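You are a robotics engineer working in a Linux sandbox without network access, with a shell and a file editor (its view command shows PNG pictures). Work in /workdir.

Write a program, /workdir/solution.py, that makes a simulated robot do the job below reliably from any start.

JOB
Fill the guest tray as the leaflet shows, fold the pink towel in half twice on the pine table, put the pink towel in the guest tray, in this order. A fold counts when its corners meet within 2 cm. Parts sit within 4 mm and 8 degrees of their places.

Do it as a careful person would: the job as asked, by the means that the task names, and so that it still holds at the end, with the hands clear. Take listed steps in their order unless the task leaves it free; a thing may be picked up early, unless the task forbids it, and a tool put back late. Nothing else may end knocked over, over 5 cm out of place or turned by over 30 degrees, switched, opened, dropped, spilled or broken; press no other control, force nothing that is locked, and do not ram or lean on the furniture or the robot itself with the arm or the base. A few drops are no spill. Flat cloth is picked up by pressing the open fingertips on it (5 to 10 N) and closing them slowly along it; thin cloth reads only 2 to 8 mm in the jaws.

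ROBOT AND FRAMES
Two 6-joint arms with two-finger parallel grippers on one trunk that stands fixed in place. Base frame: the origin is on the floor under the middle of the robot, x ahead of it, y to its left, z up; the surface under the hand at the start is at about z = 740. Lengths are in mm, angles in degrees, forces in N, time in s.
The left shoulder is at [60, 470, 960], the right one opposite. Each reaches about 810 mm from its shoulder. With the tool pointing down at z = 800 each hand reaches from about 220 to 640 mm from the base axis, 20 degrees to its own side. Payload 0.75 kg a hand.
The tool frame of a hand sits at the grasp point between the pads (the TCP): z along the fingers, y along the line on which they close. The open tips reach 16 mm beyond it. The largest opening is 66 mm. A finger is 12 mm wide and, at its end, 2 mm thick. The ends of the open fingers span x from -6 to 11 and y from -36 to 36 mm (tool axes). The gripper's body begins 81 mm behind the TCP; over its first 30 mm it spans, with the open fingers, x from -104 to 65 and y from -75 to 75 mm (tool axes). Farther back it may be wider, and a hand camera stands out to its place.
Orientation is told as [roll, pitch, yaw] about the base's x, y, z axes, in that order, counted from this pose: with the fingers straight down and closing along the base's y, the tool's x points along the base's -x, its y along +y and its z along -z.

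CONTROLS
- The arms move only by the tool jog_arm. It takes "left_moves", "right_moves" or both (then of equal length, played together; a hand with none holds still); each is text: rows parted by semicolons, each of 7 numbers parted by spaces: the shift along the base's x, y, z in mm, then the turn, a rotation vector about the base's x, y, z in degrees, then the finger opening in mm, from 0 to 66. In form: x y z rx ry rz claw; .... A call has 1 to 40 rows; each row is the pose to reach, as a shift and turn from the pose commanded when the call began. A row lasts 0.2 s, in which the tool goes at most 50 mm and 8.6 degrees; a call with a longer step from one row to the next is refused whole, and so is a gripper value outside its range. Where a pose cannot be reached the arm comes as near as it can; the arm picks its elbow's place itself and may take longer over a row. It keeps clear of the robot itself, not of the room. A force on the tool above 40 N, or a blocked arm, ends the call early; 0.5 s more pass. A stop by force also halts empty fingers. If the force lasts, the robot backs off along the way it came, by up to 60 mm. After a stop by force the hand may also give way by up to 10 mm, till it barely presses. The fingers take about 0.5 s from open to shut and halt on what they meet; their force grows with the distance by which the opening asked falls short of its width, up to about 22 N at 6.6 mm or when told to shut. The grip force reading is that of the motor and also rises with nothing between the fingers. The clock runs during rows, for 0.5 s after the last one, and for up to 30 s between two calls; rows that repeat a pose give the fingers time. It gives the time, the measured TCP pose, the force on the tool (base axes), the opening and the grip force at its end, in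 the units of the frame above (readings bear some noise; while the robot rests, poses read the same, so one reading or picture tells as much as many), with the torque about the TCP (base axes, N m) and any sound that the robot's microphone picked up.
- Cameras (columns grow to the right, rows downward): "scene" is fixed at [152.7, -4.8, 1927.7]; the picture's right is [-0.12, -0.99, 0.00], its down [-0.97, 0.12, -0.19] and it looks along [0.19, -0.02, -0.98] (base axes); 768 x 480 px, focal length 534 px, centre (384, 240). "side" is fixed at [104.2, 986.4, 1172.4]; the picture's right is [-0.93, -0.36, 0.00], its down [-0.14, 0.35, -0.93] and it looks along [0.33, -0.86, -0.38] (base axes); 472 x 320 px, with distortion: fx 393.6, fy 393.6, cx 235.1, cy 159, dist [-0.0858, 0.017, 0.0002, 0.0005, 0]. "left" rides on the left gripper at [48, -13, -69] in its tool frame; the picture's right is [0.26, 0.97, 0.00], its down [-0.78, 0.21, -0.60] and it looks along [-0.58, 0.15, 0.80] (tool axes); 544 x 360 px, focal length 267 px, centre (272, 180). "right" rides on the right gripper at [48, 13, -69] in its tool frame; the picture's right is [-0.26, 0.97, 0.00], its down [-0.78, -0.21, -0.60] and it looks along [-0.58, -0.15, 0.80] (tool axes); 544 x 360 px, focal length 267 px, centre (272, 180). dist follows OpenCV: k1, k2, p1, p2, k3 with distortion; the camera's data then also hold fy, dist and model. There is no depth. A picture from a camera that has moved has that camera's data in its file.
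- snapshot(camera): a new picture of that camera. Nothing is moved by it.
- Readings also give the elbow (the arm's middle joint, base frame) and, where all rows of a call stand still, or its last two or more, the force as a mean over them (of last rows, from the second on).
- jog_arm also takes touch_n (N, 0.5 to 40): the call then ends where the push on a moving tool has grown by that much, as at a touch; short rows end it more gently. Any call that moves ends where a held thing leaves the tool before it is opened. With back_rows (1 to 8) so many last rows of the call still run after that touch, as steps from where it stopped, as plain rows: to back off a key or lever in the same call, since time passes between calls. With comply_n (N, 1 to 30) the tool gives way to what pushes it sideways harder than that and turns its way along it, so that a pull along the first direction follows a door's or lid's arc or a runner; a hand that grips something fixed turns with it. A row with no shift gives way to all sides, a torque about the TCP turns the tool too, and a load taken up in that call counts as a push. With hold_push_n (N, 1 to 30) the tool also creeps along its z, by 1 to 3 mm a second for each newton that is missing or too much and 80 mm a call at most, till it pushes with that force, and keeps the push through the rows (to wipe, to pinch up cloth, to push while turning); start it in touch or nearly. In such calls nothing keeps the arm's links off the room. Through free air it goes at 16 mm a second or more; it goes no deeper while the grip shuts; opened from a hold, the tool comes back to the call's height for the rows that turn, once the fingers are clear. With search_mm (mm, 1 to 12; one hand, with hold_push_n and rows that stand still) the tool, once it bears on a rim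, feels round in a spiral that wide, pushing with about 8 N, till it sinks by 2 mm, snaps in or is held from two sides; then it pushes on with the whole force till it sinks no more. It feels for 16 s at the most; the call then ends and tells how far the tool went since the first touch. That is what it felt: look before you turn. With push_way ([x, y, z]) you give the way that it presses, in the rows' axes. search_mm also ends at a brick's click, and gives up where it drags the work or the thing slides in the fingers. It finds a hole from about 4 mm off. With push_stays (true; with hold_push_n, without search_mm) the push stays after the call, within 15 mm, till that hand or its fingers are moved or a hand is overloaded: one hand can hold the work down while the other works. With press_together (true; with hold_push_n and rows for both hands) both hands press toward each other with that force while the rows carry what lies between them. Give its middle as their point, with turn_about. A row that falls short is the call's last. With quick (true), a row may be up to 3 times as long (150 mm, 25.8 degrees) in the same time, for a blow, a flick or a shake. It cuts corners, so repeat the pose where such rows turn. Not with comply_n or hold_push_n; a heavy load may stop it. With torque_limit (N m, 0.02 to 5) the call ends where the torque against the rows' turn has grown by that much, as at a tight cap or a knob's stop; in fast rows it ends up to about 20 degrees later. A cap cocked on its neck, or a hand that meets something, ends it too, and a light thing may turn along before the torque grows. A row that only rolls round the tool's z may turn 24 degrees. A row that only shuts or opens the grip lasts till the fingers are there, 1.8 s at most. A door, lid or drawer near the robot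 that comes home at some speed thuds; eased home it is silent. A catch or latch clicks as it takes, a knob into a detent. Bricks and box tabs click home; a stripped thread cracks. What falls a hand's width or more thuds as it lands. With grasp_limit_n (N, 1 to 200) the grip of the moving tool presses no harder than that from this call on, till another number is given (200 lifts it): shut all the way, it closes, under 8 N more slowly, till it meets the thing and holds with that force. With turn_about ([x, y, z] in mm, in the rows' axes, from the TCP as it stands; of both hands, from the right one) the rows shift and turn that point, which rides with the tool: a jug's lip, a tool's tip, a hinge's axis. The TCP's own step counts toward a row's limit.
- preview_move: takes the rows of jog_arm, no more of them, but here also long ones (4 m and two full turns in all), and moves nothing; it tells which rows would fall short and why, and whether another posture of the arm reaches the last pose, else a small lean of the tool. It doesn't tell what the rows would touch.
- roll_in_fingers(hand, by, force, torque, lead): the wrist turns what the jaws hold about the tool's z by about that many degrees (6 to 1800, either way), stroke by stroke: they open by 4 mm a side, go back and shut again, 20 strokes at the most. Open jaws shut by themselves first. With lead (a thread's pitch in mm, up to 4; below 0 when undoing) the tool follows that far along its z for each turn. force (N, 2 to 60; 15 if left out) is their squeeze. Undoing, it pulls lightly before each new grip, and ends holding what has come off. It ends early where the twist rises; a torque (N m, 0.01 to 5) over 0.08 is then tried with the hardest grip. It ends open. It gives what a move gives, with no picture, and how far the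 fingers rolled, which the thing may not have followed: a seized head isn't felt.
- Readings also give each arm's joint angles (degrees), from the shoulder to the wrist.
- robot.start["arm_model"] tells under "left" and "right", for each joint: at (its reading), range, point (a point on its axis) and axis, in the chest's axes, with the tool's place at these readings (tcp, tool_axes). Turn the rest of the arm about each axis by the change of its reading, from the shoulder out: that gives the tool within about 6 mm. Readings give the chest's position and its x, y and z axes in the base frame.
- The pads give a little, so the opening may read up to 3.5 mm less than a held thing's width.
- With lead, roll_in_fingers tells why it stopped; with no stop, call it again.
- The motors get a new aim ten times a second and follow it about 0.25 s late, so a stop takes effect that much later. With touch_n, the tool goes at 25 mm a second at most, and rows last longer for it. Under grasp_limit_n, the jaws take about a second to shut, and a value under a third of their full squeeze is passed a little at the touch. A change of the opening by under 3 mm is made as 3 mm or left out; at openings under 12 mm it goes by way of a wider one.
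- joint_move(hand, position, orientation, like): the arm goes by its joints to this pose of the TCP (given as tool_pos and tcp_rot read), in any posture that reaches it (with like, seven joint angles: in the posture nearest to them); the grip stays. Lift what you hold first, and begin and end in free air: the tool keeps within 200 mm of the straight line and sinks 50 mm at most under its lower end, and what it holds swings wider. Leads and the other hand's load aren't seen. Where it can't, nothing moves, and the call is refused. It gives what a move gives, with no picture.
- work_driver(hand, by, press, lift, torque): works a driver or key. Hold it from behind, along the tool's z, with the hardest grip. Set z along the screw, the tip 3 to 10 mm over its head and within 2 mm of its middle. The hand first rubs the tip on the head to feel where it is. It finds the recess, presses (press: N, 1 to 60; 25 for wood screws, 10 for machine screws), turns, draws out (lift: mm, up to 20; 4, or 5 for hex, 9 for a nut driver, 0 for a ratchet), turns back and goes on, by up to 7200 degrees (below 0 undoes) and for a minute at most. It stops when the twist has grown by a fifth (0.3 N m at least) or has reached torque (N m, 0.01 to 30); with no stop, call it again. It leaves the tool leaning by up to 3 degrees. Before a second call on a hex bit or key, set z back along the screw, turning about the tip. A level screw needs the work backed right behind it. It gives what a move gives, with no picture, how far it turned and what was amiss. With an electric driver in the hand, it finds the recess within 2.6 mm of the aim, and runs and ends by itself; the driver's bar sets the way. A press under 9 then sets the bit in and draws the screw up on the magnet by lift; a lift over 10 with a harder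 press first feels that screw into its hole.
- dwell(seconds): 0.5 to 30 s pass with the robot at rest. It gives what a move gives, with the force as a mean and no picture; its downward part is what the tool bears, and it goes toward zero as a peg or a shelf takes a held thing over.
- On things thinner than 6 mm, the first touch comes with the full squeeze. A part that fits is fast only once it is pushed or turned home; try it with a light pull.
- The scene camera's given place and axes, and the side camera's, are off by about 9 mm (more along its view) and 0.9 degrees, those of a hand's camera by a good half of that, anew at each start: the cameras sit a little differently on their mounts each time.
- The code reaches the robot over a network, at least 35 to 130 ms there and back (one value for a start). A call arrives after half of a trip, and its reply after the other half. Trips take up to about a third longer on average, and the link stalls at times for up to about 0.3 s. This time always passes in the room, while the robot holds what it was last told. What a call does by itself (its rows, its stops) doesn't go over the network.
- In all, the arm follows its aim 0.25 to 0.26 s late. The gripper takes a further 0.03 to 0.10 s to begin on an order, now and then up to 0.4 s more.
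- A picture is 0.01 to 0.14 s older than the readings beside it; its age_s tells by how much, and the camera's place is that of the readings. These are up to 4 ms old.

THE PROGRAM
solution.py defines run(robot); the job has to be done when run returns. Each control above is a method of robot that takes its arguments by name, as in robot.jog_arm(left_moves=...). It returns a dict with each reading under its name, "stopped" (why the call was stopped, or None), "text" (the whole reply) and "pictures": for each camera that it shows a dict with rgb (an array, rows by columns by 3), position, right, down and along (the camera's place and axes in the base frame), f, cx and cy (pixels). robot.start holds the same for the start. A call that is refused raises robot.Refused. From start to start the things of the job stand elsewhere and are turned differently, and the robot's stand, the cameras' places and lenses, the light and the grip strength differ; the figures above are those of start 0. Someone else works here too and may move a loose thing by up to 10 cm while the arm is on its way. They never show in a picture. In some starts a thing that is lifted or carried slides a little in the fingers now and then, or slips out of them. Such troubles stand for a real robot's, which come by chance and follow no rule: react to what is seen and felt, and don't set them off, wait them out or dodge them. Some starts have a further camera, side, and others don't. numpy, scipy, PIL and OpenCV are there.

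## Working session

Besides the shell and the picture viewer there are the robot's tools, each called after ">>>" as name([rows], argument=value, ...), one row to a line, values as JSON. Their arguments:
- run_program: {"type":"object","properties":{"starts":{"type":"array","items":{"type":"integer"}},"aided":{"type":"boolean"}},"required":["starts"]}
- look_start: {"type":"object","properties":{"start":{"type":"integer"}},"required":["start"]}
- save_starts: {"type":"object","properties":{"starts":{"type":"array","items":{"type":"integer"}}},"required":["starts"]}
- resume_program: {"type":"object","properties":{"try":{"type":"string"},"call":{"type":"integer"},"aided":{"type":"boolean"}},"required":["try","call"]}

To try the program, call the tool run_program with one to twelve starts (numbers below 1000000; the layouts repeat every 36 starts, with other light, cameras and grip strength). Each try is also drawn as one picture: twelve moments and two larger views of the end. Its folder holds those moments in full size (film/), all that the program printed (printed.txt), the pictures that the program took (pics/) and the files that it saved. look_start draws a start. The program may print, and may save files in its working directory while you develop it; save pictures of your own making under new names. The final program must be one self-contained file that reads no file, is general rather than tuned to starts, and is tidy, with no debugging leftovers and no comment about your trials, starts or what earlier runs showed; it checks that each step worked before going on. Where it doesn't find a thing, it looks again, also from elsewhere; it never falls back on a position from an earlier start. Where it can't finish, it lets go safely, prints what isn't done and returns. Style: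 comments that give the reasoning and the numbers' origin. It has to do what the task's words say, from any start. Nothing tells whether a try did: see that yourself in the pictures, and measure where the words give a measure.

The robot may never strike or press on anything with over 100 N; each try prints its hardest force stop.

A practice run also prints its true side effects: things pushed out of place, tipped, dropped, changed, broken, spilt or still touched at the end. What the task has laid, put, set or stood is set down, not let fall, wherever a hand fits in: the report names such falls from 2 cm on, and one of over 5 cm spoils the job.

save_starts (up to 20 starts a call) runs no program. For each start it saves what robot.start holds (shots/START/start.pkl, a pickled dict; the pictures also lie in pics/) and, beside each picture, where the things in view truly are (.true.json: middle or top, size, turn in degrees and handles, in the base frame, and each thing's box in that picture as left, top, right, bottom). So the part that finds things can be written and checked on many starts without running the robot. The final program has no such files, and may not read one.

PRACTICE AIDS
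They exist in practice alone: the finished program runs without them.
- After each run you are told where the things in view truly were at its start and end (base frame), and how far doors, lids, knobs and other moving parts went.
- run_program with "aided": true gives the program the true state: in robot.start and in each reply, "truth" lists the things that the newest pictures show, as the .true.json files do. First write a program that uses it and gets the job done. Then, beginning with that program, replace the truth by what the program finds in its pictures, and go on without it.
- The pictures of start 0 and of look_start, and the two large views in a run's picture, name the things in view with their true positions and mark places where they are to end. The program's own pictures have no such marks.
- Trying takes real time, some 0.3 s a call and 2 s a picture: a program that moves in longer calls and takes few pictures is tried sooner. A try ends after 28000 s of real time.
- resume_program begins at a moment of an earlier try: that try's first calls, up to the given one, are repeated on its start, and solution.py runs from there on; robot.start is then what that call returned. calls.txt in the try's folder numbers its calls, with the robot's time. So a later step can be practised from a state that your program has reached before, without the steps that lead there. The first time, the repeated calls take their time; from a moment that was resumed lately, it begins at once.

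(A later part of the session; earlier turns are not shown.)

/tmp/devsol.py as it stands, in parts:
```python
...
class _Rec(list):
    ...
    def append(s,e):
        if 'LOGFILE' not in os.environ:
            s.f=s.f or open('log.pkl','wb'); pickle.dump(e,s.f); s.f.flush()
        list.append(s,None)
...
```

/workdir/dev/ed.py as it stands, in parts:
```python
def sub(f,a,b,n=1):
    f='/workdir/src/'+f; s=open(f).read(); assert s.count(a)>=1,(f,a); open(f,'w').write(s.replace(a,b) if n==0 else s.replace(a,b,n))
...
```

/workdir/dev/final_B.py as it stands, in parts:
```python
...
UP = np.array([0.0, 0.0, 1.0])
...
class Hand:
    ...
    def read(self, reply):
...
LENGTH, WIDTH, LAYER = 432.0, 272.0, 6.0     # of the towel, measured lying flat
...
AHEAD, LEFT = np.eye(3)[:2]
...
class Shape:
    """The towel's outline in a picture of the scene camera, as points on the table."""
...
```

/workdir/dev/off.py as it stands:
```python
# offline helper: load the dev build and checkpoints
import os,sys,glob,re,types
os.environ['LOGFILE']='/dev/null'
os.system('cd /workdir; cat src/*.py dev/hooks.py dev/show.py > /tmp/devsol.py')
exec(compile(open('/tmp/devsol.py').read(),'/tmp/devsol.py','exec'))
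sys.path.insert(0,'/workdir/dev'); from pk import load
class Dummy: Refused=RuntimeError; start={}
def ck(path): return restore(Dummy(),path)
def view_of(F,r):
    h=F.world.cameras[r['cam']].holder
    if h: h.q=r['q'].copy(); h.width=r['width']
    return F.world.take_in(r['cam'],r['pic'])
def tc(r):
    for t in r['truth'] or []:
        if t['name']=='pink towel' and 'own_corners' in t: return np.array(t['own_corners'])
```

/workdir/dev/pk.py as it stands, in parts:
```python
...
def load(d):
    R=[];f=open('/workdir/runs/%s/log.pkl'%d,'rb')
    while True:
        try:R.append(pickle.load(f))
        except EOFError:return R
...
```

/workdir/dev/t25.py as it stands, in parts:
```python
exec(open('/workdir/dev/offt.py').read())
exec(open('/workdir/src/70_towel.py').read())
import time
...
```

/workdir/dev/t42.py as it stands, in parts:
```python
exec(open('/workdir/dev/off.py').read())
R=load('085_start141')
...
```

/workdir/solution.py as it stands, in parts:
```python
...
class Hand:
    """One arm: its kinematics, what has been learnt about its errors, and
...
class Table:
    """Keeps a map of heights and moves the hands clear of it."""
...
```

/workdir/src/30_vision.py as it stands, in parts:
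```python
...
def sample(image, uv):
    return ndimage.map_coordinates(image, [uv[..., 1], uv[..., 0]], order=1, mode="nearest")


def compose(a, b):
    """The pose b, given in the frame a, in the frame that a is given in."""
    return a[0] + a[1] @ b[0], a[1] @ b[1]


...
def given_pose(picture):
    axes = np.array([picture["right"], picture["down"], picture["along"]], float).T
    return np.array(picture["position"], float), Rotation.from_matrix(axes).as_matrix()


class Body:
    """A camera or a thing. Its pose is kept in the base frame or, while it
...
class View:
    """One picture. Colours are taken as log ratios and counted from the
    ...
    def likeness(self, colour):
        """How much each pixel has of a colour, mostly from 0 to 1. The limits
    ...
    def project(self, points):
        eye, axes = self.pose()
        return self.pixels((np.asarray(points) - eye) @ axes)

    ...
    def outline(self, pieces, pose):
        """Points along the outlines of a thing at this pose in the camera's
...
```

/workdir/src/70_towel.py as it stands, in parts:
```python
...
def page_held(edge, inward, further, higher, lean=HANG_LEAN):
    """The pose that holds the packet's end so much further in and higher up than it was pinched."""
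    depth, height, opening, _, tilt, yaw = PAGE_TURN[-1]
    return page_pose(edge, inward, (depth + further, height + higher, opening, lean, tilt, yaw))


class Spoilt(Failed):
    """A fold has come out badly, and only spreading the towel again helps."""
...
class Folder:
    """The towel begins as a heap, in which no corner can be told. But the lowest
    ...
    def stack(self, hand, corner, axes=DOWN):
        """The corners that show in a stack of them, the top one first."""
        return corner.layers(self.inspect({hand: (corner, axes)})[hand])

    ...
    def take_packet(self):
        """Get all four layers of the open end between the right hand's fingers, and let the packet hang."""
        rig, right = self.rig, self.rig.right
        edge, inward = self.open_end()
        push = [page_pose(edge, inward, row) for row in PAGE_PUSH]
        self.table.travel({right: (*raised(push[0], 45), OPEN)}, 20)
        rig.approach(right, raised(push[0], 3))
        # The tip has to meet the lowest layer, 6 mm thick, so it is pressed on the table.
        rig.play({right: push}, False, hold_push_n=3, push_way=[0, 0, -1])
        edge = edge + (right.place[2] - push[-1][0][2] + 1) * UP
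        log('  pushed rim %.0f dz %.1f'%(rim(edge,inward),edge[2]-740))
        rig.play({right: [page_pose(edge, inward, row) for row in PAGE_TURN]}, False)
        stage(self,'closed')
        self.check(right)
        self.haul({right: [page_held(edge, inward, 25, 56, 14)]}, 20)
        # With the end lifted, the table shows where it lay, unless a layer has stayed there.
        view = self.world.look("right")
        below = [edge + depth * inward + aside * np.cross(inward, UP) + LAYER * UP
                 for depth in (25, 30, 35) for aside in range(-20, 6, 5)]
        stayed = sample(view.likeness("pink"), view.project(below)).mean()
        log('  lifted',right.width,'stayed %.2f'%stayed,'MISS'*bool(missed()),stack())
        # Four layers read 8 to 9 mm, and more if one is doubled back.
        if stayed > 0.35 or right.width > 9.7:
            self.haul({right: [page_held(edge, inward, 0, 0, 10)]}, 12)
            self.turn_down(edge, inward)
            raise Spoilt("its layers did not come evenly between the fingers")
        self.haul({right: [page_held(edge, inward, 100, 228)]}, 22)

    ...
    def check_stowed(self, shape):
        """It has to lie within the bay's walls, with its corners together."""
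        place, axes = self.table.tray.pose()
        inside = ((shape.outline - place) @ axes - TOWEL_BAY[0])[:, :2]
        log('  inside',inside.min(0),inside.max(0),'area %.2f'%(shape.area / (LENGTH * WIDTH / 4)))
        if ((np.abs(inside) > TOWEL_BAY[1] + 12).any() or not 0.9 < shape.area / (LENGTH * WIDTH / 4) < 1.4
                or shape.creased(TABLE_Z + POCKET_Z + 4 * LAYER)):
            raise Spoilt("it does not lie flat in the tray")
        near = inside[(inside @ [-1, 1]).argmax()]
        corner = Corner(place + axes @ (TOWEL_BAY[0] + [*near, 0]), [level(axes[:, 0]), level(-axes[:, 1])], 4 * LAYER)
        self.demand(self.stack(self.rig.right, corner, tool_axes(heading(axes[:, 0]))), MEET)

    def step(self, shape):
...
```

View /tmp/a.png

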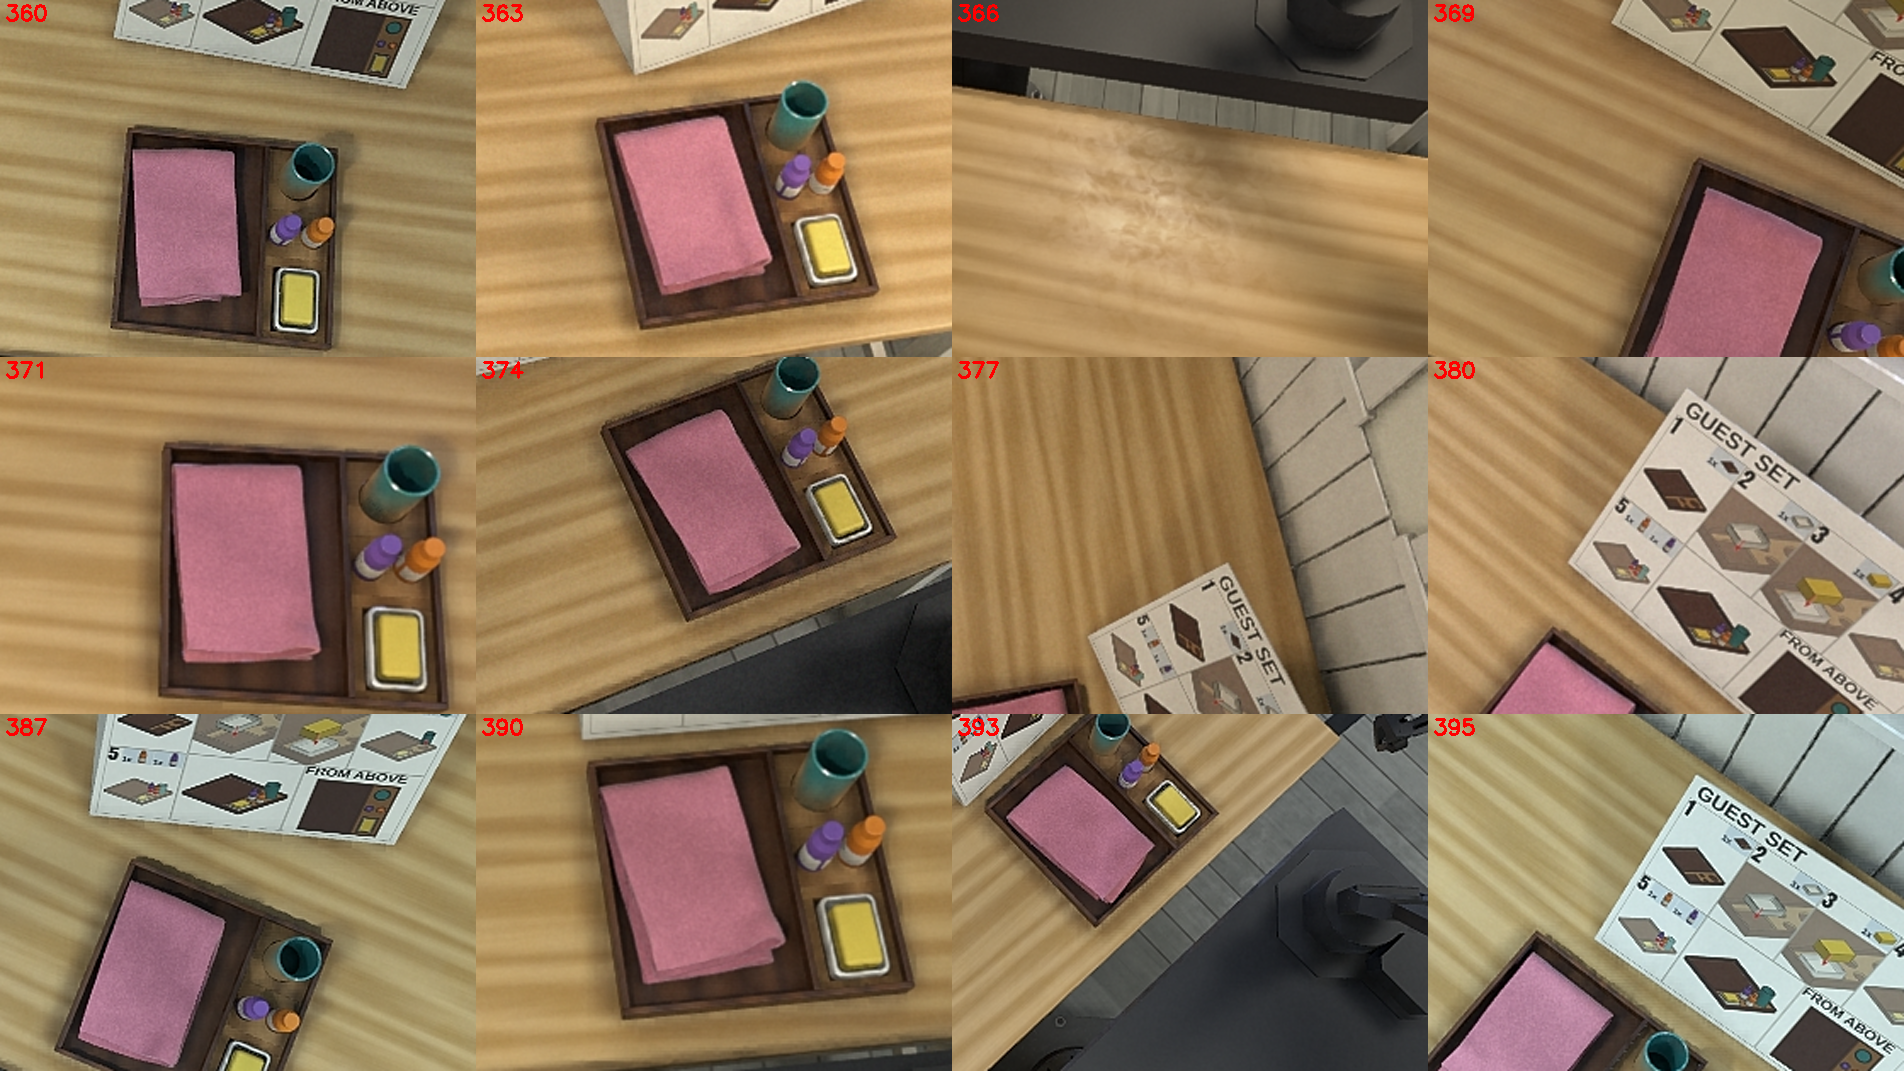

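View /tmp/b.png

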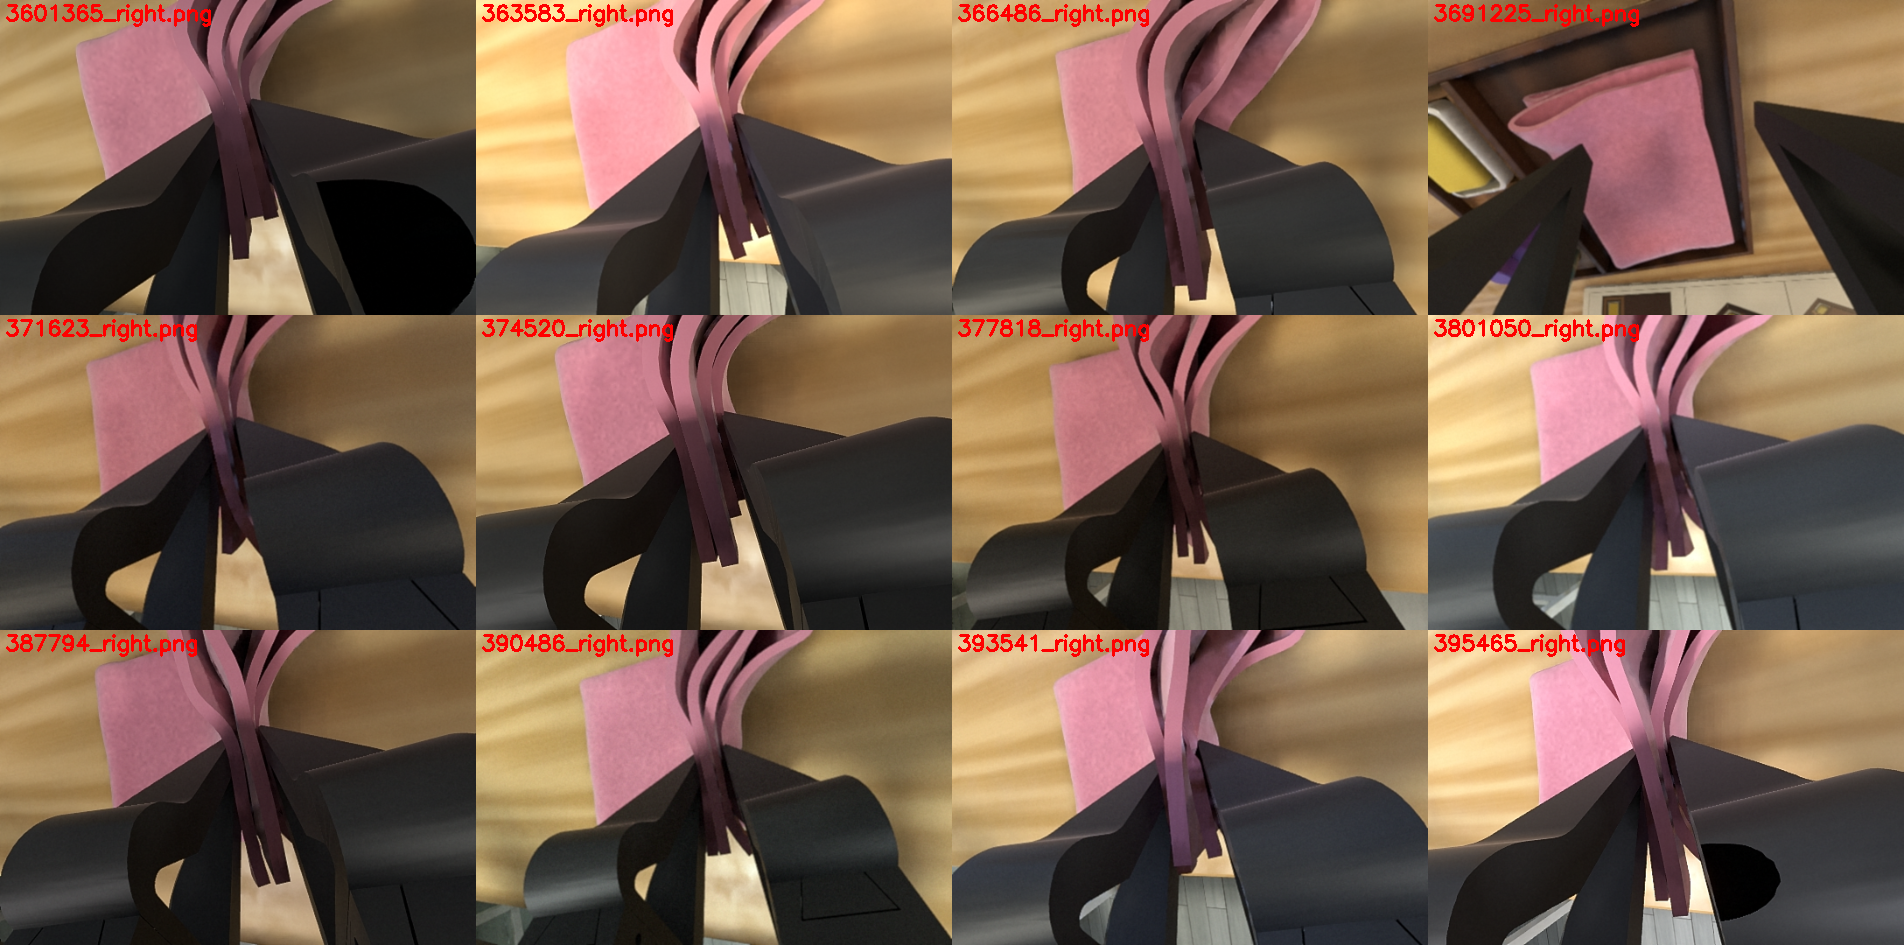

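```bash
cd /workdir; sed -n 110,175p src/30_vision.py; grep -n "def take_in" -A22 src/30_vision.py; cat runs/097_start366/pics/486_right.json; cat > /tmp/m2.py <<'E'
exec(open('/workdir/dev/off.py').read())
import json,time
class Cam: pass
def mk(p):
    j=json.load(open(p[:-4]+'.json')); j['rgb']=cv2.imread(p)[...,::-1].copy()
    return j
edge=np.array([320.,0,740]); inward=LEFT
P,A,_=page_held(edge,inward,25,56,14)
mount=(np.array([48.,13,-69]),Rotation.from_matrix(np.array([[-0.26,0.97,0],[-0.78,-0.21,-0.60],[-0.58,-0.15,0.80]]).T).as_matrix())
cam=compose((P,A),mount)
print(cam[0],cam[1][:,2])
out=[]
for d in sorted(glob.glob('runs/08[4-9]_*')+glob.glob('runs/09[67]_*')):
    for p in sorted(glob.glob(d+'/pics/*_right.json')):
        j=json.load(open(p))
        if abs(j['position'][2]-cam[0][2])<14 and abs(j['along'][2]-cam[1][2,2])<0.07 and abs(j['down'][2]-cam[1][2,1])<0.08 and abs(j['right'][2]-cam[1][2,0])<0.08 and abs(j['position'][0]-cam[0][0])<80: out.append(p[:-5]+'.png')
print(len(out)); json.dump(out,open('/tmp/lifts.json','w'))
def proj(pts,j):
    c=(np.array(pts)-cam[0])@cam[1]; return np.stack([j['f']*c[...,0]/c[...,2]+j['cx'],j['f']*c[...,1]/c[...,2]+j['cy']],-1)
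tiles=[]
for p in out:
    j=mk(p); im=cv2.imread(p)
    for depth in range(25,66,10):
        for aside in range(-20,26,15):
            u=proj(edge+depth*inward+aside*np.cross(inward,UP)+LAYER*UP,j); cv2.circle(im,tuple(int(v) for v in u),2,(0,255,0) if depth<=35 and aside<6 else (255,0,0),-1)
    t=im[0:200,190:440].copy(); cv2.putText(t,p[5:8]+'/'+p.split('/')[1][9:]+'/'+p.split('/')[-1][:-10],(2,195),0,0.55,(0,255,255),1); tiles.append(t)
while len(tiles)%8: tiles.append(tiles[0]*0)
cv2.imwrite('/tmp/c.png',np.vstack([np.hstack(tiles[k:k+8]) for k in range(0,len(tiles),8)][-7:]))
E
time python3 /tmp/m2.py
```

```text
        self.f = picture["f"]
        self.centre = np.array([picture["cx"], picture["cy"]]) - 0.5
        self.q = self.hand and self.hand.q
        self.rgb = picture["rgb"]
        r, g, b = self.planes = cv2.split(cv2.GaussianBlur(self.rgb.astype(np.float32), (0, 0), 0.6) + 8)
        tones = np.stack([np.log(r / g), np.log(b / g), np.log((r + g + b) / 3)])
        self.size = np.array(r.shape[::-1])
        if camera.wood is None:
            camera.wood = self.wood_tones(tones)
        self.red, self.blue, self.light = tones - camera.wood[:, None, None]
        self.maps = {}

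    def wood_tones(self, tones):
        """The commonest warm, light colour on the table ahead of the robot."""
        uv = np.stack(np.meshgrid(*map(np.arange, self.size)), -1)
        ground = self.hit(uv, TABLE_Z)
        ahead = (np.abs(ground[..., 0] - 580) < 300) & (np.abs(ground[..., 1]) < 550)
        warm = ahead & (tones[0] - tones[1] > 0.2) & (tones[1] < -0.1)
        return np.median(tones[:, warm & (tones[2] > np.median(tones[2, warm]) - 0.2)], axis=1)

    def likeness(self, colour):
        """How much each pixel has of a colour, mostly from 0 to 1. The limits
        lie between the clusters that the things form in (red, blue, light)."""
        if colour not in self.maps:
            red, blue, light = self.red, self.blue, self.light
            self.maps[colour] = np.float32({
                "dark": lambda: -1.5 * np.exp(light),
                "brown": lambda: ramp(light, -0.3, -0.6) * ramp(red, -0.1, 0.0) * ramp(blue, 0.6, 0.45),
                "white": lambda: ramp(blue - red, 0.05, 0.45) * ramp(red, 0.06, -0.04) * ramp(red, -0.55, -0.35)
                * ramp(light, -0.9, -0.55),
                "yellow": lambda: ramp(blue, -0.05, -0.35) * ramp(red + 0.15 * blue, 0.08, -0.02) * ramp(light, -1.35, -0.6),
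                "orange": lambda: ramp(red - blue, 0.1, 0.5) * ramp(red, -0.04, 0.04) * ramp(blue, 0.05, -0.05)
                * ramp(light, -1.5, -1.0),
                "teal": lambda: ramp(red, -0.2, -0.7) * ramp(blue, 0.0, 0.2),
                "purple": lambda: ramp(blue - 0.7 * np.abs(red - 0.08), 0.3, 0.7),
                "pink": lambda: ramp(blue, 0.05, 0.3) * ramp(red, -0.05, 0.07) * ramp(blue - 0.7 * red, 0.62, 0.5)
                * ramp(light + 2 * blue + red, 0.15, 0.5),
                "robot": lambda: (light < -0.7) & (red < 0.03) & (red > -0.45) & (blue > 0.1) & (blue < 0.6),
                "wood": lambda: (np.abs(red) < 0.12) & (np.abs(blue - 0.02) < 0.16) & (light > -0.7),
            }[colour]())
        return self.maps[colour]

    def sharpen(self, uv, normals):
        """A likeness puts an edge up to 2 px toward its darker side. This is the
        way from there, along the normal, to where the plain colours change."""
        line, way = np.arange(-2, 2.01, 0.5), np.zeros(len(uv))
        for _ in range(3):
            at = uv[:, None] + (way[:, None] + line)[..., None] * normals[:, None]
            change = np.diff(np.stack([sample(plane, at) for plane in self.planes], -1), axis=1)
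            weight = np.maximum(np.einsum("ijk,ik->ij", change, change.sum(1)), 1e-3) ** 2
            way = np.clip(way + weight @ (line[1:] - 0.25) / weight.sum(1), -2, 2)
        return way

    def carrier(self, d=0.0):
        return self.hand.tool(self.q + self.hand.zero + d) if self.hand else (np.zeros(3), np.eye(3))

    def pose(self):
        return compose(self.carrier(), self.camera.local)

    def pixels(self, points):
        """Where points given in the camera's own frame appear."""
        return points[..., :2] / np.maximum(points[..., 2:], 1.0) * self.f + self.centre

    def project(self, points):
        eye, axes = self.pose()
        return self.pixels((np.asarray(points) - eye) @ axes)
291:    def take_in(self, name, picture):
292-        hand = self.cameras[name].holder
293-        if hand:
294-            # The camera's pose is told more finely, and later, than the tool's.
295-            p, axes = compose(given_pose(picture), inverse(self.told_mounts[hand]))
296-            q = hand.joints(p + hand.shift, axes, hand.q)
297-            if q is not None and np.abs(q - hand.q).max() < 1:
298-                hand.q = q
299-        view = View(picture, self.cameras[name])
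300-        if hand:
301-            place = view.carrier()[0]
302-            kept = 0.98 * np.exp(-norm(place - self.last_seen_from[hand]) / SAG_WAY)
303-            self.last_seen_from[hand] = place
304-            k = self.block[hand, "sag"]
305-            self.cov[k] *= kept
306-            self.cov[:, k] *= kept
307-            self.cov[k, k] += (1 - kept ** 2) * SAG ** 2 * np.eye(6)
308-            hand.zero = hand.zero - (1 - kept) * self.sag[hand]
309-            self.sag[hand] = kept * self.sag[hand]
310-            self.fingers[hand].shape = finger_pair(hand.width)
311-        return view
312-
313-    def seen_pose(self, view, thing, d=None):
{"position": [358.7, 5.8, 911.6], "right": [-0.2157, -0.8996, -0.3798], "down": [-0.975, 0.1773, 0.1335], "along": [-0.0528, 0.3991, -0.9153], "f": 267.1, "cx": 272.0, "cy": 180.0, "age_s": 0.049}[309.4  23.9 917.7] [-0.   0.4 -0.9]
63
real	0m1.911s
user	0m1.592s
sys	0m0.119s
```

View /tmp/c.png

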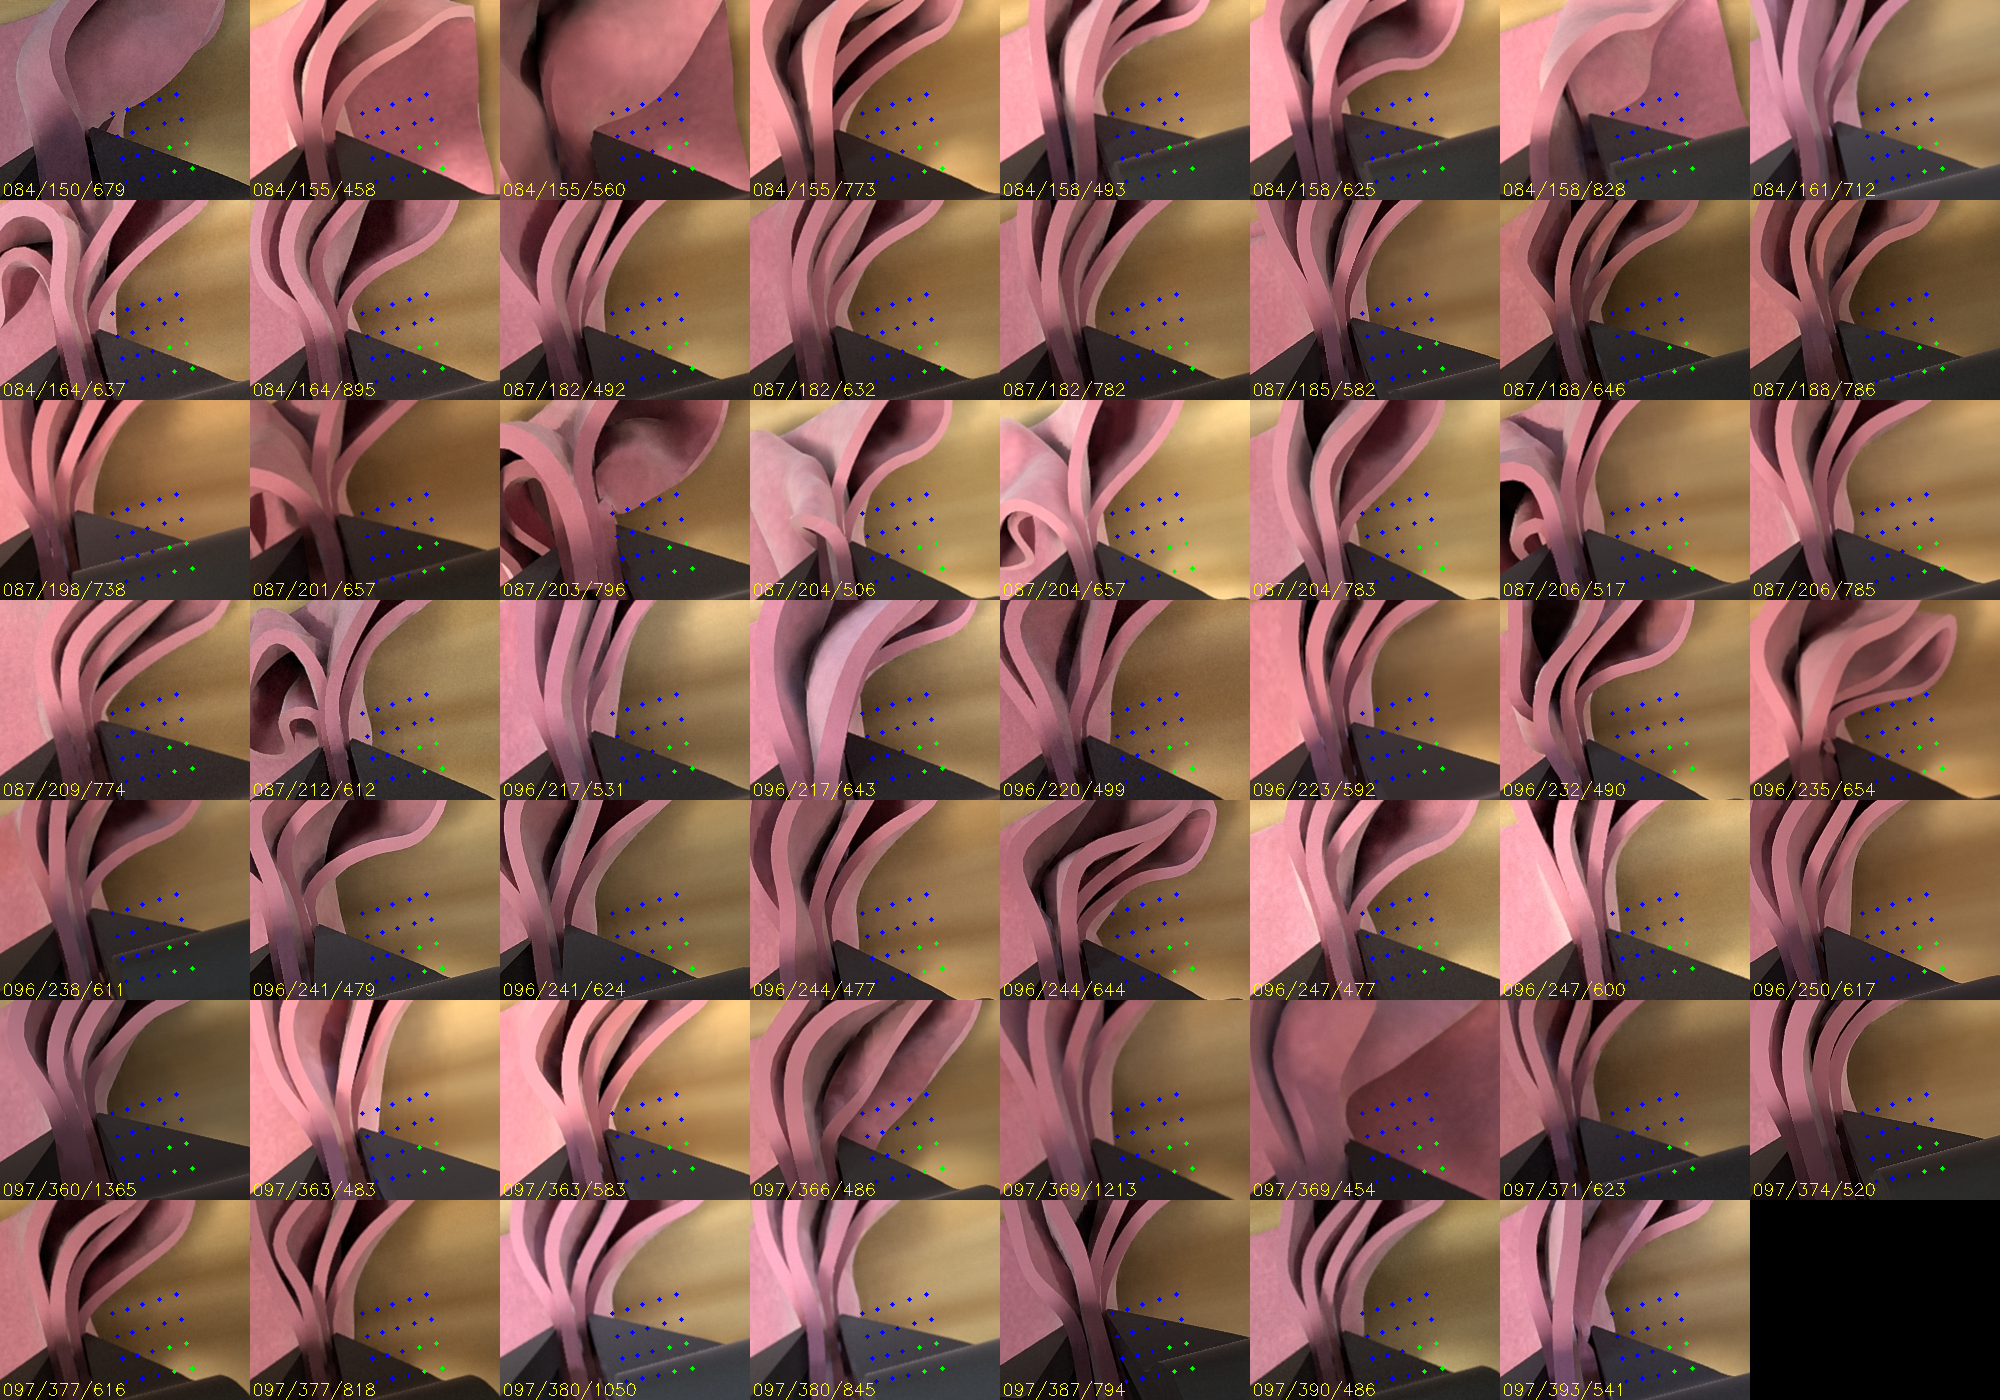

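```bash
cd /workdir; cat > /tmp/m3.py <<'E'
exec(open('/workdir/dev/off.py').read())
import json,time
def mk(p):
    j=json.load(open(p[:-4]+'.json')); j['rgb']=cv2.imread(p)[...,::-1].copy()
    return j
edge=np.array([320.,0,740]); inward=LEFT
P,A,_=page_held(edge,inward,25,56,14)
mount=(np.array([48.,13,-69]),Rotation.from_matrix(np.array([[-0.26,0.97,0],[-0.78,-0.21,-0.60],[-0.58,-0.15,0.80]]).T).as_matrix())
campose=compose((P,A),mount)
def cam(pose,wood=None):
    c=Body('c',pose); c.wood=wood; return c
woods={}
for p in json.load(open('/tmp/lifts.json')):
    d=os.path.dirname(p)
    if d not in woods:
        q=sorted(glob.glob(d+'/*_right.png'),key=lambda p:int(os.path.basename(p).split('_')[0]))[0]
        j=mk(q); c=cam(given_pose(j)); View(j,c); woods[d]=c.wood
    v=View(mk(p),cam(campose,woods[d]))
    def share(ds,as_):
        return sample(v.likeness('pink'),v.project([edge+depth*inward+aside*np.cross(inward,UP)+LAYER*UP for depth in ds for aside in as_])).mean()
    r=[share((25,30,35),range(-20,6,5)),share((45,50,55),range(10,26,5)),share((40,45,50),range(10,31,5)),share((35,40,45,50),range(15,31,5)),share((50,55,60),range(10,26,5))]
    if max(r)>0.08: print(p[5:],np.round(r,2))
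print('TRAY')
for d in sorted(glob.glob('runs/08[47]_*')+glob.glob('runs/09[67]_*')):
    ps=sorted(glob.glob(d+'/pics/*_scene.png'),key=lambda p:int(os.path.basename(p).split('_')[0]))
    if 'Done' not in open(d+'/printed.txt').read(): continue
    j=mk(ps[0]); c=cam(given_pose(j)); View(j,c)
    s=Shape(View(mk(ps[-2]),c))
    o=np.float32(s.outline[:,:2]); hull=cv2.convexHull(o); (cx,cy),(a,b),ang=cv2.minAreaRect(o)
    deep=max(cv2.pointPolygonTest(hull,(float(x),float(y)),True) for x,y in o)
    print(d,'area %.2f hull %.3f rect %.3f sides %.0f %.0f dent %.1f'%(s.area/LENGTH/WIDTH*4,s.area/cv2.contourArea(hull),s.area/a/b,max(a,b),min(a,b),deep))
E
time python3 /tmp/m3.py; python3 -c "
import cv2,numpy as np
a=cv2.imread('runs/097_start366/pics/497_scene.png');b=cv2.imread('runs/097_start366/pics/499_right.png')
cv2.imwrite('/tmp/d.png',np.hstack([a,cv2.resize(b,(725,480))]))"; grep -h "lifted" runs/096_*/printed.txt runs/087_*/printed.txt | cut -c1-90
```

```text
084_start150/pics/679_right.png [0.  0.  0.2 0.2 0.3]
084_start155/pics/458_right.png [0.9 1.  1.  1.  1. ]
084_start155/pics/560_right.png [0.8 1.  1.  1.  1. ]
084_start158/pics/828_right.png [0.2 0.7 0.9 1.  0.6]
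087_start203/pics/796_right.png [0.  0.2 0.3 0.3 0.2]
096_start223/pics/592_right.png [0.  0.  0.  0.  0.2]
096_start235/pics/654_right.png [0.  0.  0.2 0.2 0. ]
096_start247/pics/477_right.png [0.  0.  0.  0.  0.1]
097_start363/pics/483_right.png [0.  0.1 0.  0.  0.4]
097_start366/pics/486_right.png [0.  0.8 0.7 0.8 0.9]
097_start369/pics/454_right.png [1. 1. 1. 1. 1.]
TRAY
runs/097_start360 area 1.04 hull 0.982 rect 0.950 sides 223 144 dent 4.9
runs/097_start363 area 1.12 hull 0.974 rect 0.955 sides 228 151 dent 3.7
runs/097_start366 area 1.12 hull 0.930 rect 0.821 sides 239 167 dent 20.1
runs/097_start369 area 1.07 hull 0.956 rect 0.941 sides 227 148 dent 6.7
runs/097_start371 area 1.15 hull 0.973 rect 0.954 sides 234 151 dent 4.5
runs/097_start374 area 1.08 hull 0.972 rect 0.929 sides 230 149 dent 5.5
runs/097_start377 area 1.11 hull 0.971 rect 0.950 sides 227 151 dent 5.2
runs/097_start380 area 1.06 hull 0.982 rect 0.955 sides 223 146 dent 2.5
runs/097_start387 area 1.07 hull 0.983 rect 0.948 sides 229 145 dent 2.2
runs/097_start390 area 1.12 hull 0.966 rect 0.933 sides 228 155 dent 6.9
runs/097_start393 area 1.11 hull 0.985 rect 0.918 sides 236 150 dent 3.1
runs/097_start395 area 1.08 hull 0.976 rect 0.948 sides 230 145 dent 4.3
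real	0m4.093s
user	0m3.847s
sys	0m0.426s
```

View /tmp/d.png

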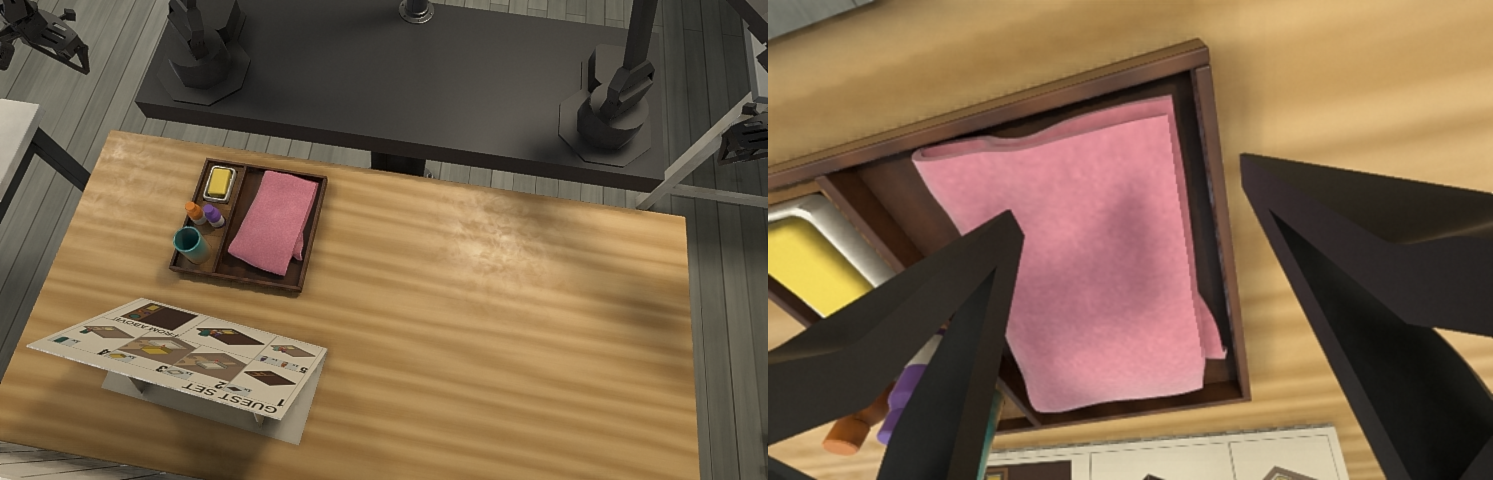

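```bash
cd /workdir; python3 - <<'E'
s=open('/tmp/m3.py').read()
head=s[:s.index("    def share")]
exec(head.replace("woods={}","woods={}; views={}")+"    views[p[5:]]=v\n")
bad=[k for k in views if any(t in k for t in ('155/pics/458','155/pics/560','158/pics/828','366/pics/486','369/pics/454'))]
for ds,as_ in (((45,50,55),range(10,26,5)),((40,45,50),range(10,26,5)),((40,45,50,55),range(10,26,5)),((35,40,45,50),range(15,31,5)),((40,45,50),range(15,26,5)),((45,50),range(10,26,5))):
    res={}
    for k,v in views.items():
        res[k]=[sample(v.likeness('pink'),v.project([edge+(d+a)*inward+(s_+b)*np.cross(inward,UP)+LAYER*UP for d in ds for s_ in as_])).mean() for a in (-5,0,5) for b in (-5,0,5)]
    good=sorted(((round(max(r),2),k[:12]) for k,r in res.items() if k not in bad),reverse=True)[:5]
    print(ds,list(as_),'bad min',[round(float(min(res[k])),2) for k in bad],'good max',[(float(a),b) for a,b in good])
E
cat dev/main.py; cat dev/final.py
```

```text
(45, 50, 55) [10, 15, 20, 25] bad min [1.0, 0.99, 0.33, 0.42, 1.0] good max [(0.550000011920929, '097_start363'), (0.5299999713897705, '084_start150'), (0.5, '087_start203'), (0.28999999165534973, '096_start223'), (0.25, '096_start235')]
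(40, 45, 50) [10, 15, 20, 25] bad min [1.0, 1.0, 0.44, 0.25, 1.0] good max [(0.4300000071525574, '087_start203'), (0.28999999165534973, '084_start150'), (0.25, '096_start235'), (0.2199999988079071, '097_start363'), (0.0, '097_start393')]
(40, 45, 50, 55) [10, 15, 20, 25] bad min [1.0, 1.0, 0.4, 0.31, 1.0] good max [(0.46000000834465027, '084_start150'), (0.44999998807907104, '087_start203'), (0.4099999964237213, '097_start363'), (0.25, '096_start235'), (0.2199999988079071, '096_start223')]
(35, 40, 45, 50) [15, 20, 25, 30] bad min [1.0, 1.0, 0.77, 0.43, 1.0] good max [(0.6399999856948853, '087_start203'), (0.5299999713897705, '084_start150'), (0.41999998688697815, '096_start235'), (0.27000001072883606, '097_start363'), (0.12999999523162842, '087_start204')]
(40, 45, 50) [15, 20, 25] bad min [1.0, 1.0, 0.59, 0.33, 1.0] good max [(0.5699999928474426, '087_start203'), (0.38999998569488525, '084_start150'), (0.33000001311302185, '096_start235'), (0.28999999165534973, '097_start363'), (0.0, '097_start393')]
(45, 50) [10, 15, 20, 25] bad min [1.0, 1.0, 0.38, 0.38, 1.0] good max [(0.5, '087_start203'), (0.33000001311302185, '097_start363'), (0.3100000023841858, '084_start150'), (0.25, '096_start235'), (0.0, '097_start393')]
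LIMIT=1250
_step=Folder.step
def _lim(self,shape):
    if self.rig.time>LIMIT and self.folds==0 and shape.area<0.7*LENGTH*WIDTH: raise RuntimeError('time')
    return _step(self,shape)
Folder.step=_lim
@guarded
def run(robot):
    T=Table(robot); T.side='side' in robot.start['pictures']
    T.survey(); F=Filler(T); F.fill(); checkpoint('filled',T); log('FILLED',T.rig.time)
    Folder(T).work(); show(T,'DONE'); F.fill(); print('done',T.rig.time)
import re,glob
s=''.join(open(f).read() for f in sorted(glob.glob('/workdir/src/*.py')))
out=[l for l in s.split('\n') if not (l.endswith('#D') or re.match(r'\s+(log|show|stage|seen|checkpoint)\(',l))]
open('/workdir/solution.py','w').write('\n'.join(out))
```

```bash
cd /workdir; python3 - <<'E'
exec(open('/workdir/dev/ed.py').read())
sub('70_towel.py','''        # With the end lifted, the table shows where it lay, unless a layer has stayed there.
''','''        # With the end lifted, the table shows beside the outer finger, unless a layer droops or has stayed there.
''')
sub('70_towel.py','for depth in (25, 30, 35) for aside in range(-20, 6, 5)]','for depth in range(35, 51, 5) for aside in range(15, 31, 5)]')
sub('70_towel.py','if stayed > 0.35 or','if stayed > 0.4 or')
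sub('70_towel.py','''            raise Spoilt("it does not lie flat in the tray")
''','''            raise Spoilt("it does not lie flat in the tray")
        # A neat packet fills over nine tenths of the rectangle round it; with a corner sticking out, four fifths.
        if shape.area < 0.87 * np.prod(cv2.minAreaRect(np.float32(inside))[1]):
            raise Spoilt("a corner sticks out")
''')
E
python3 dev/final.py && python3 -m py_compile solution.py && python3 dev/names.py; cp solution.py dev/final_C.py; diff dev/final_B.py dev/final_C.py
python3 - <<'E'
import numpy as np,cv2
inside=np.random.rand(50,3)[:,:2]*100
print(np.prod(cv2.minAreaRect(np.float32(inside))[1]))
E
cat >> solution.py <<E


# Practice only: end the try before the working deadline.
import time as _time
_step = Folder.step
def _bounded(self, shape):
    if self.folds < 3 and (self.rig.time > 1580 or $(date -d '16:06' +%s) < _time.time() < $(date -d '18:00' +%s)):
        raise SystemExit("practice time is over at %.0f s" % self.rig.time)
    return _step(self, shape)
Folder.step = _bounded
E
sed -i 's/raise SystemExit(/raise RuntimeError(/' solution.py
python3 -m py_compile solution.py; grep -n "self.time\b" solution.py; grep -n "^class Failed" solution.py; tail -10 solution.py; ls runs | grep -c start4[0-9][0-9]
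```

```text
undefined set()
unused {'run', '_', '__init__'}
2244c2244
<         # With the end lifted, the table shows where it lay, unless a layer has stayed there.
---
>         # With the end lifted, the table shows beside the outer finger, unless a layer droops or has stayed there.
2247c2247
<                  for depth in (25, 30, 35) for aside in range(-20, 6, 5)]
---
>                  for depth in range(35, 51, 5) for aside in range(15, 31, 5)]
2250c2250
<         if stayed > 0.35 or right.width > 9.7:
---
>         if stayed > 0.4 or right.width > 9.7:
2312a2313,2315
>         # A neat packet fills over nine tenths of the rectangle round it; with a corner sticking out, four fifths.
>         if shape.area < 0.87 * np.prod(cv2.minAreaRect(np.float32(inside))[1]):
>             raise Spoilt("a corner sticks out")
9437.97707402741
21:class Failed(Exception):


# Practice only: end the try before the working deadline.
import time as _time
_step = Folder.step
def _bounded(self, shape):
    if self.folds < 3 and (self.rig.time > 1580 or 1798301160 < _time.time() < 1798308000):
        raise RuntimeError("practice time is over at %.0f s" % self.rig.time)
    return _step(self, shape)
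Folder.step = _bounded
0
```

```bash
cd /workdir; grep -n "time" src/10_motion.py; grep -n "^class Rig" -A45 solution.py
```

```text
106:        self.extra = np.zeros(6)         # the lag that lag_band did not foresee, last time in free air
238:        self.time = reply["time"] #D
220:class Rig:
221-    """Moves the hands through true poses and takes pictures."""
222-
223-    def __init__(self, robot):
224-        self.robot = robot
225-        self.left, self.right = Hand("left", robot.start), Hand("right", robot.start)
226-        self.hands = (self.left, self.right)
227-        self.stopped, self.short = None, False
228-
229-    def order(self, control, **arguments):
230-        try:
231-            reply = control(**arguments)
232-        except self.robot.Refused as refusal:
233-            raise Failed(str(refusal)) from None
234-        for hand in self.hands:
235-            hand.read(reply)
236-        self.stopped = reply["stopped"]
237-        self.short = "hand out of reach" in reply["text"]    # which ends the call for both hands
238-
239-    def jump(self, hand, p, axes):
240-        """Go by the joints to a pose in free air. Unlike the rows, this order
241-        is absolute, so afterwards the commanded pose is known exactly."""
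242-        command = hand.joints(p, hand.leaned(p, axes)) - hand.zero
243-        p, axes = hand.tool(command)
244-        angles = Rotation.from_matrix(axes @ DOWN).as_euler("xyz", degrees=True)
245-        self.order(self.robot.joint_move, hand=hand.name, position=(p - hand.shift).tolist(),
246-                   orientation=angles.tolist(), like=np.insert(command, 2, 0).tolist())
247-        hand.command, hand.in_step, hand.extra = command, not self.stopped, np.zeros(6)
248-
249-    def play(self, paths, free=True, **options):
250-        """Run each hand through its list of poses, one pose a row; a third
251-        entry in a pose sets the opening. Every joint is commanded ahead of
252-        its aim by the lag at which it begins to slide, since the dead band
253-        would otherwise cost up to 25 mm at the tool. `free` says that nothing
254-        is touched, so that the lag at the end can be learnt from."""
255-        commands, ends, each = {}, {}, np.arange(6)
256-        for hand, path in paths.items():
257-            q, last = hand.q, hand.place
258-            commands[hand] = [(*hand.tool(hand.command), hand.opening)]
259-            for pose in path:
260-                aim = hand.joints(pose[0], hand.leaned(pose[0], pose[1]), q + hand.zero) - hand.zero
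261-                # Turning back costs more in accuracy than a quarter of a degree is worth.
262-                goes = np.abs(aim - q) > np.where((aim > q) == hand.forward, 0.1, 0.25)
263-                hand.forward, q = np.where(goes, aim > q, hand.forward), np.where(goes, aim, q)
264-                hand.extra, last = hand.extra * np.exp(-norm(pose[0] - last) / 200), pose[0]
265-                command = aim + hand.lag_band(aim)[hand.forward, each] + hand.extra
```

```bash
cd /workdir; cp dev/final_C.py solution.py; cat >> solution.py <<E


# Practice only: end the try before the working deadline.
import time as _time
_clock, _step, _read = [0.0], Folder.step, Hand.read
def _timed(self, reply):
    _clock[0] = reply["time"]
    return _read(self, reply)
def _bounded(self, shape):
    if self.folds < 3 and (_clock[0] > 1580 or $(date -d '16:06' +%s) < _time.time() < $(date -d '18:00' +%s)):
        raise RuntimeError("practice time is over at %.0f s" % _clock[0])
    return _step(self, shape)
Hand.read, Folder.step = _timed, _bounded
E
python3 - <<'E'
import glob,pickle,importlib.util,types
spec=importlib.util.spec_from_file_location('s','/workdir/solution.py'); s=importlib.util.module_from_spec(spec); spec.loader.exec_module(s)
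st=pickle.load(open(sorted(glob.glob('/workdir/shots/*/start.pkl'))[0],'rb'))
r=types.SimpleNamespace(start=st,Refused=RuntimeError)
f=s.Folder(s.Table(r)); print('ok',st['time'],s._clock)
E
grep -n "def read" -A3 solution.py; grep -n "\.read(" solution.py
```

```text
ok 0.0 [0.0]
112:    def read(self, reply):
113-        axes = Rotation.from_euler("xyz", reply[self.name + "_tcp_rot"], degrees=True).as_matrix() @ DOWN
114-        rough = np.delete(reply[self.name + "_joint angles"], 2)
115-        # The tool's pose is told more finely than the joints, except with the arm straight.
108:        self.read(start)
235:            hand.read(reply)
```

>>> run_program(starts=[400], aided=false)

```text
start 400: the program ran to its end; ended at 676 s after 443 calls; force stops 0; side effects: none; picture: runs/098_start400/film.png
truly, at the start (base frame, mm): soap dish middle [551.0, 453.0, 750.0], turned 176.0 degrees; guest soap middle [316.0, 325.0, 752.0], turned 105.0 degrees; tumbler middle [638.0, 233.0, 784.0], turned 129.0 degrees; guest lotion middle [389.0, 279.0, 780.0], turned -3.0 degrees; guest shampoo middle [430.0, 379.0, 780.0], turned -54.0 degrees; pink towel middle [373.0, 56.0, 760.0], its own corners [[255.0, 74.0, 743.0], [342.0, -9.0, 743.0], [492.0, -76.0, 743.0], [277.0, 60.0, 775.0]], 29% lying open; pine table top [565.0, 0.0, 740.0], turned -90.0 degrees; guest tray top [395.0, -238.0, 745.0], turned -90.0 degrees; guest tray middle [395.0, -285.0, 752.0], turned -90.0 degrees
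truly, at the end (base frame, mm): soap dish middle [318.0, -381.0, 755.0], turned -90.0 degrees; guest soap middle [316.0, -379.0, 761.0], turned -90.0 degrees; tumbler middle [484.0, -381.0, 789.0], turned 40.0 degrees; guest lotion middle [407.0, -360.0, 784.0], turned -19.0 degrees; guest shampoo middle [408.0, -402.0, 784.0], turned -154.0 degrees; pink towel middle [394.0, -224.0, 758.0], its own corners [[294.0, -166.0, 766.0], [282.0, -165.0, 764.0], [291.0, -167.0, 754.0], [292.0, -164.0, 748.0]], 25% lying open; pine table top [565.0, 0.0, 740.0], turned -90.0 degrees; guest tray top [395.0, -238.0, 745.0], turned -90.0 degrees
Done: the tray is filled, and the folded towel lies in it.
```

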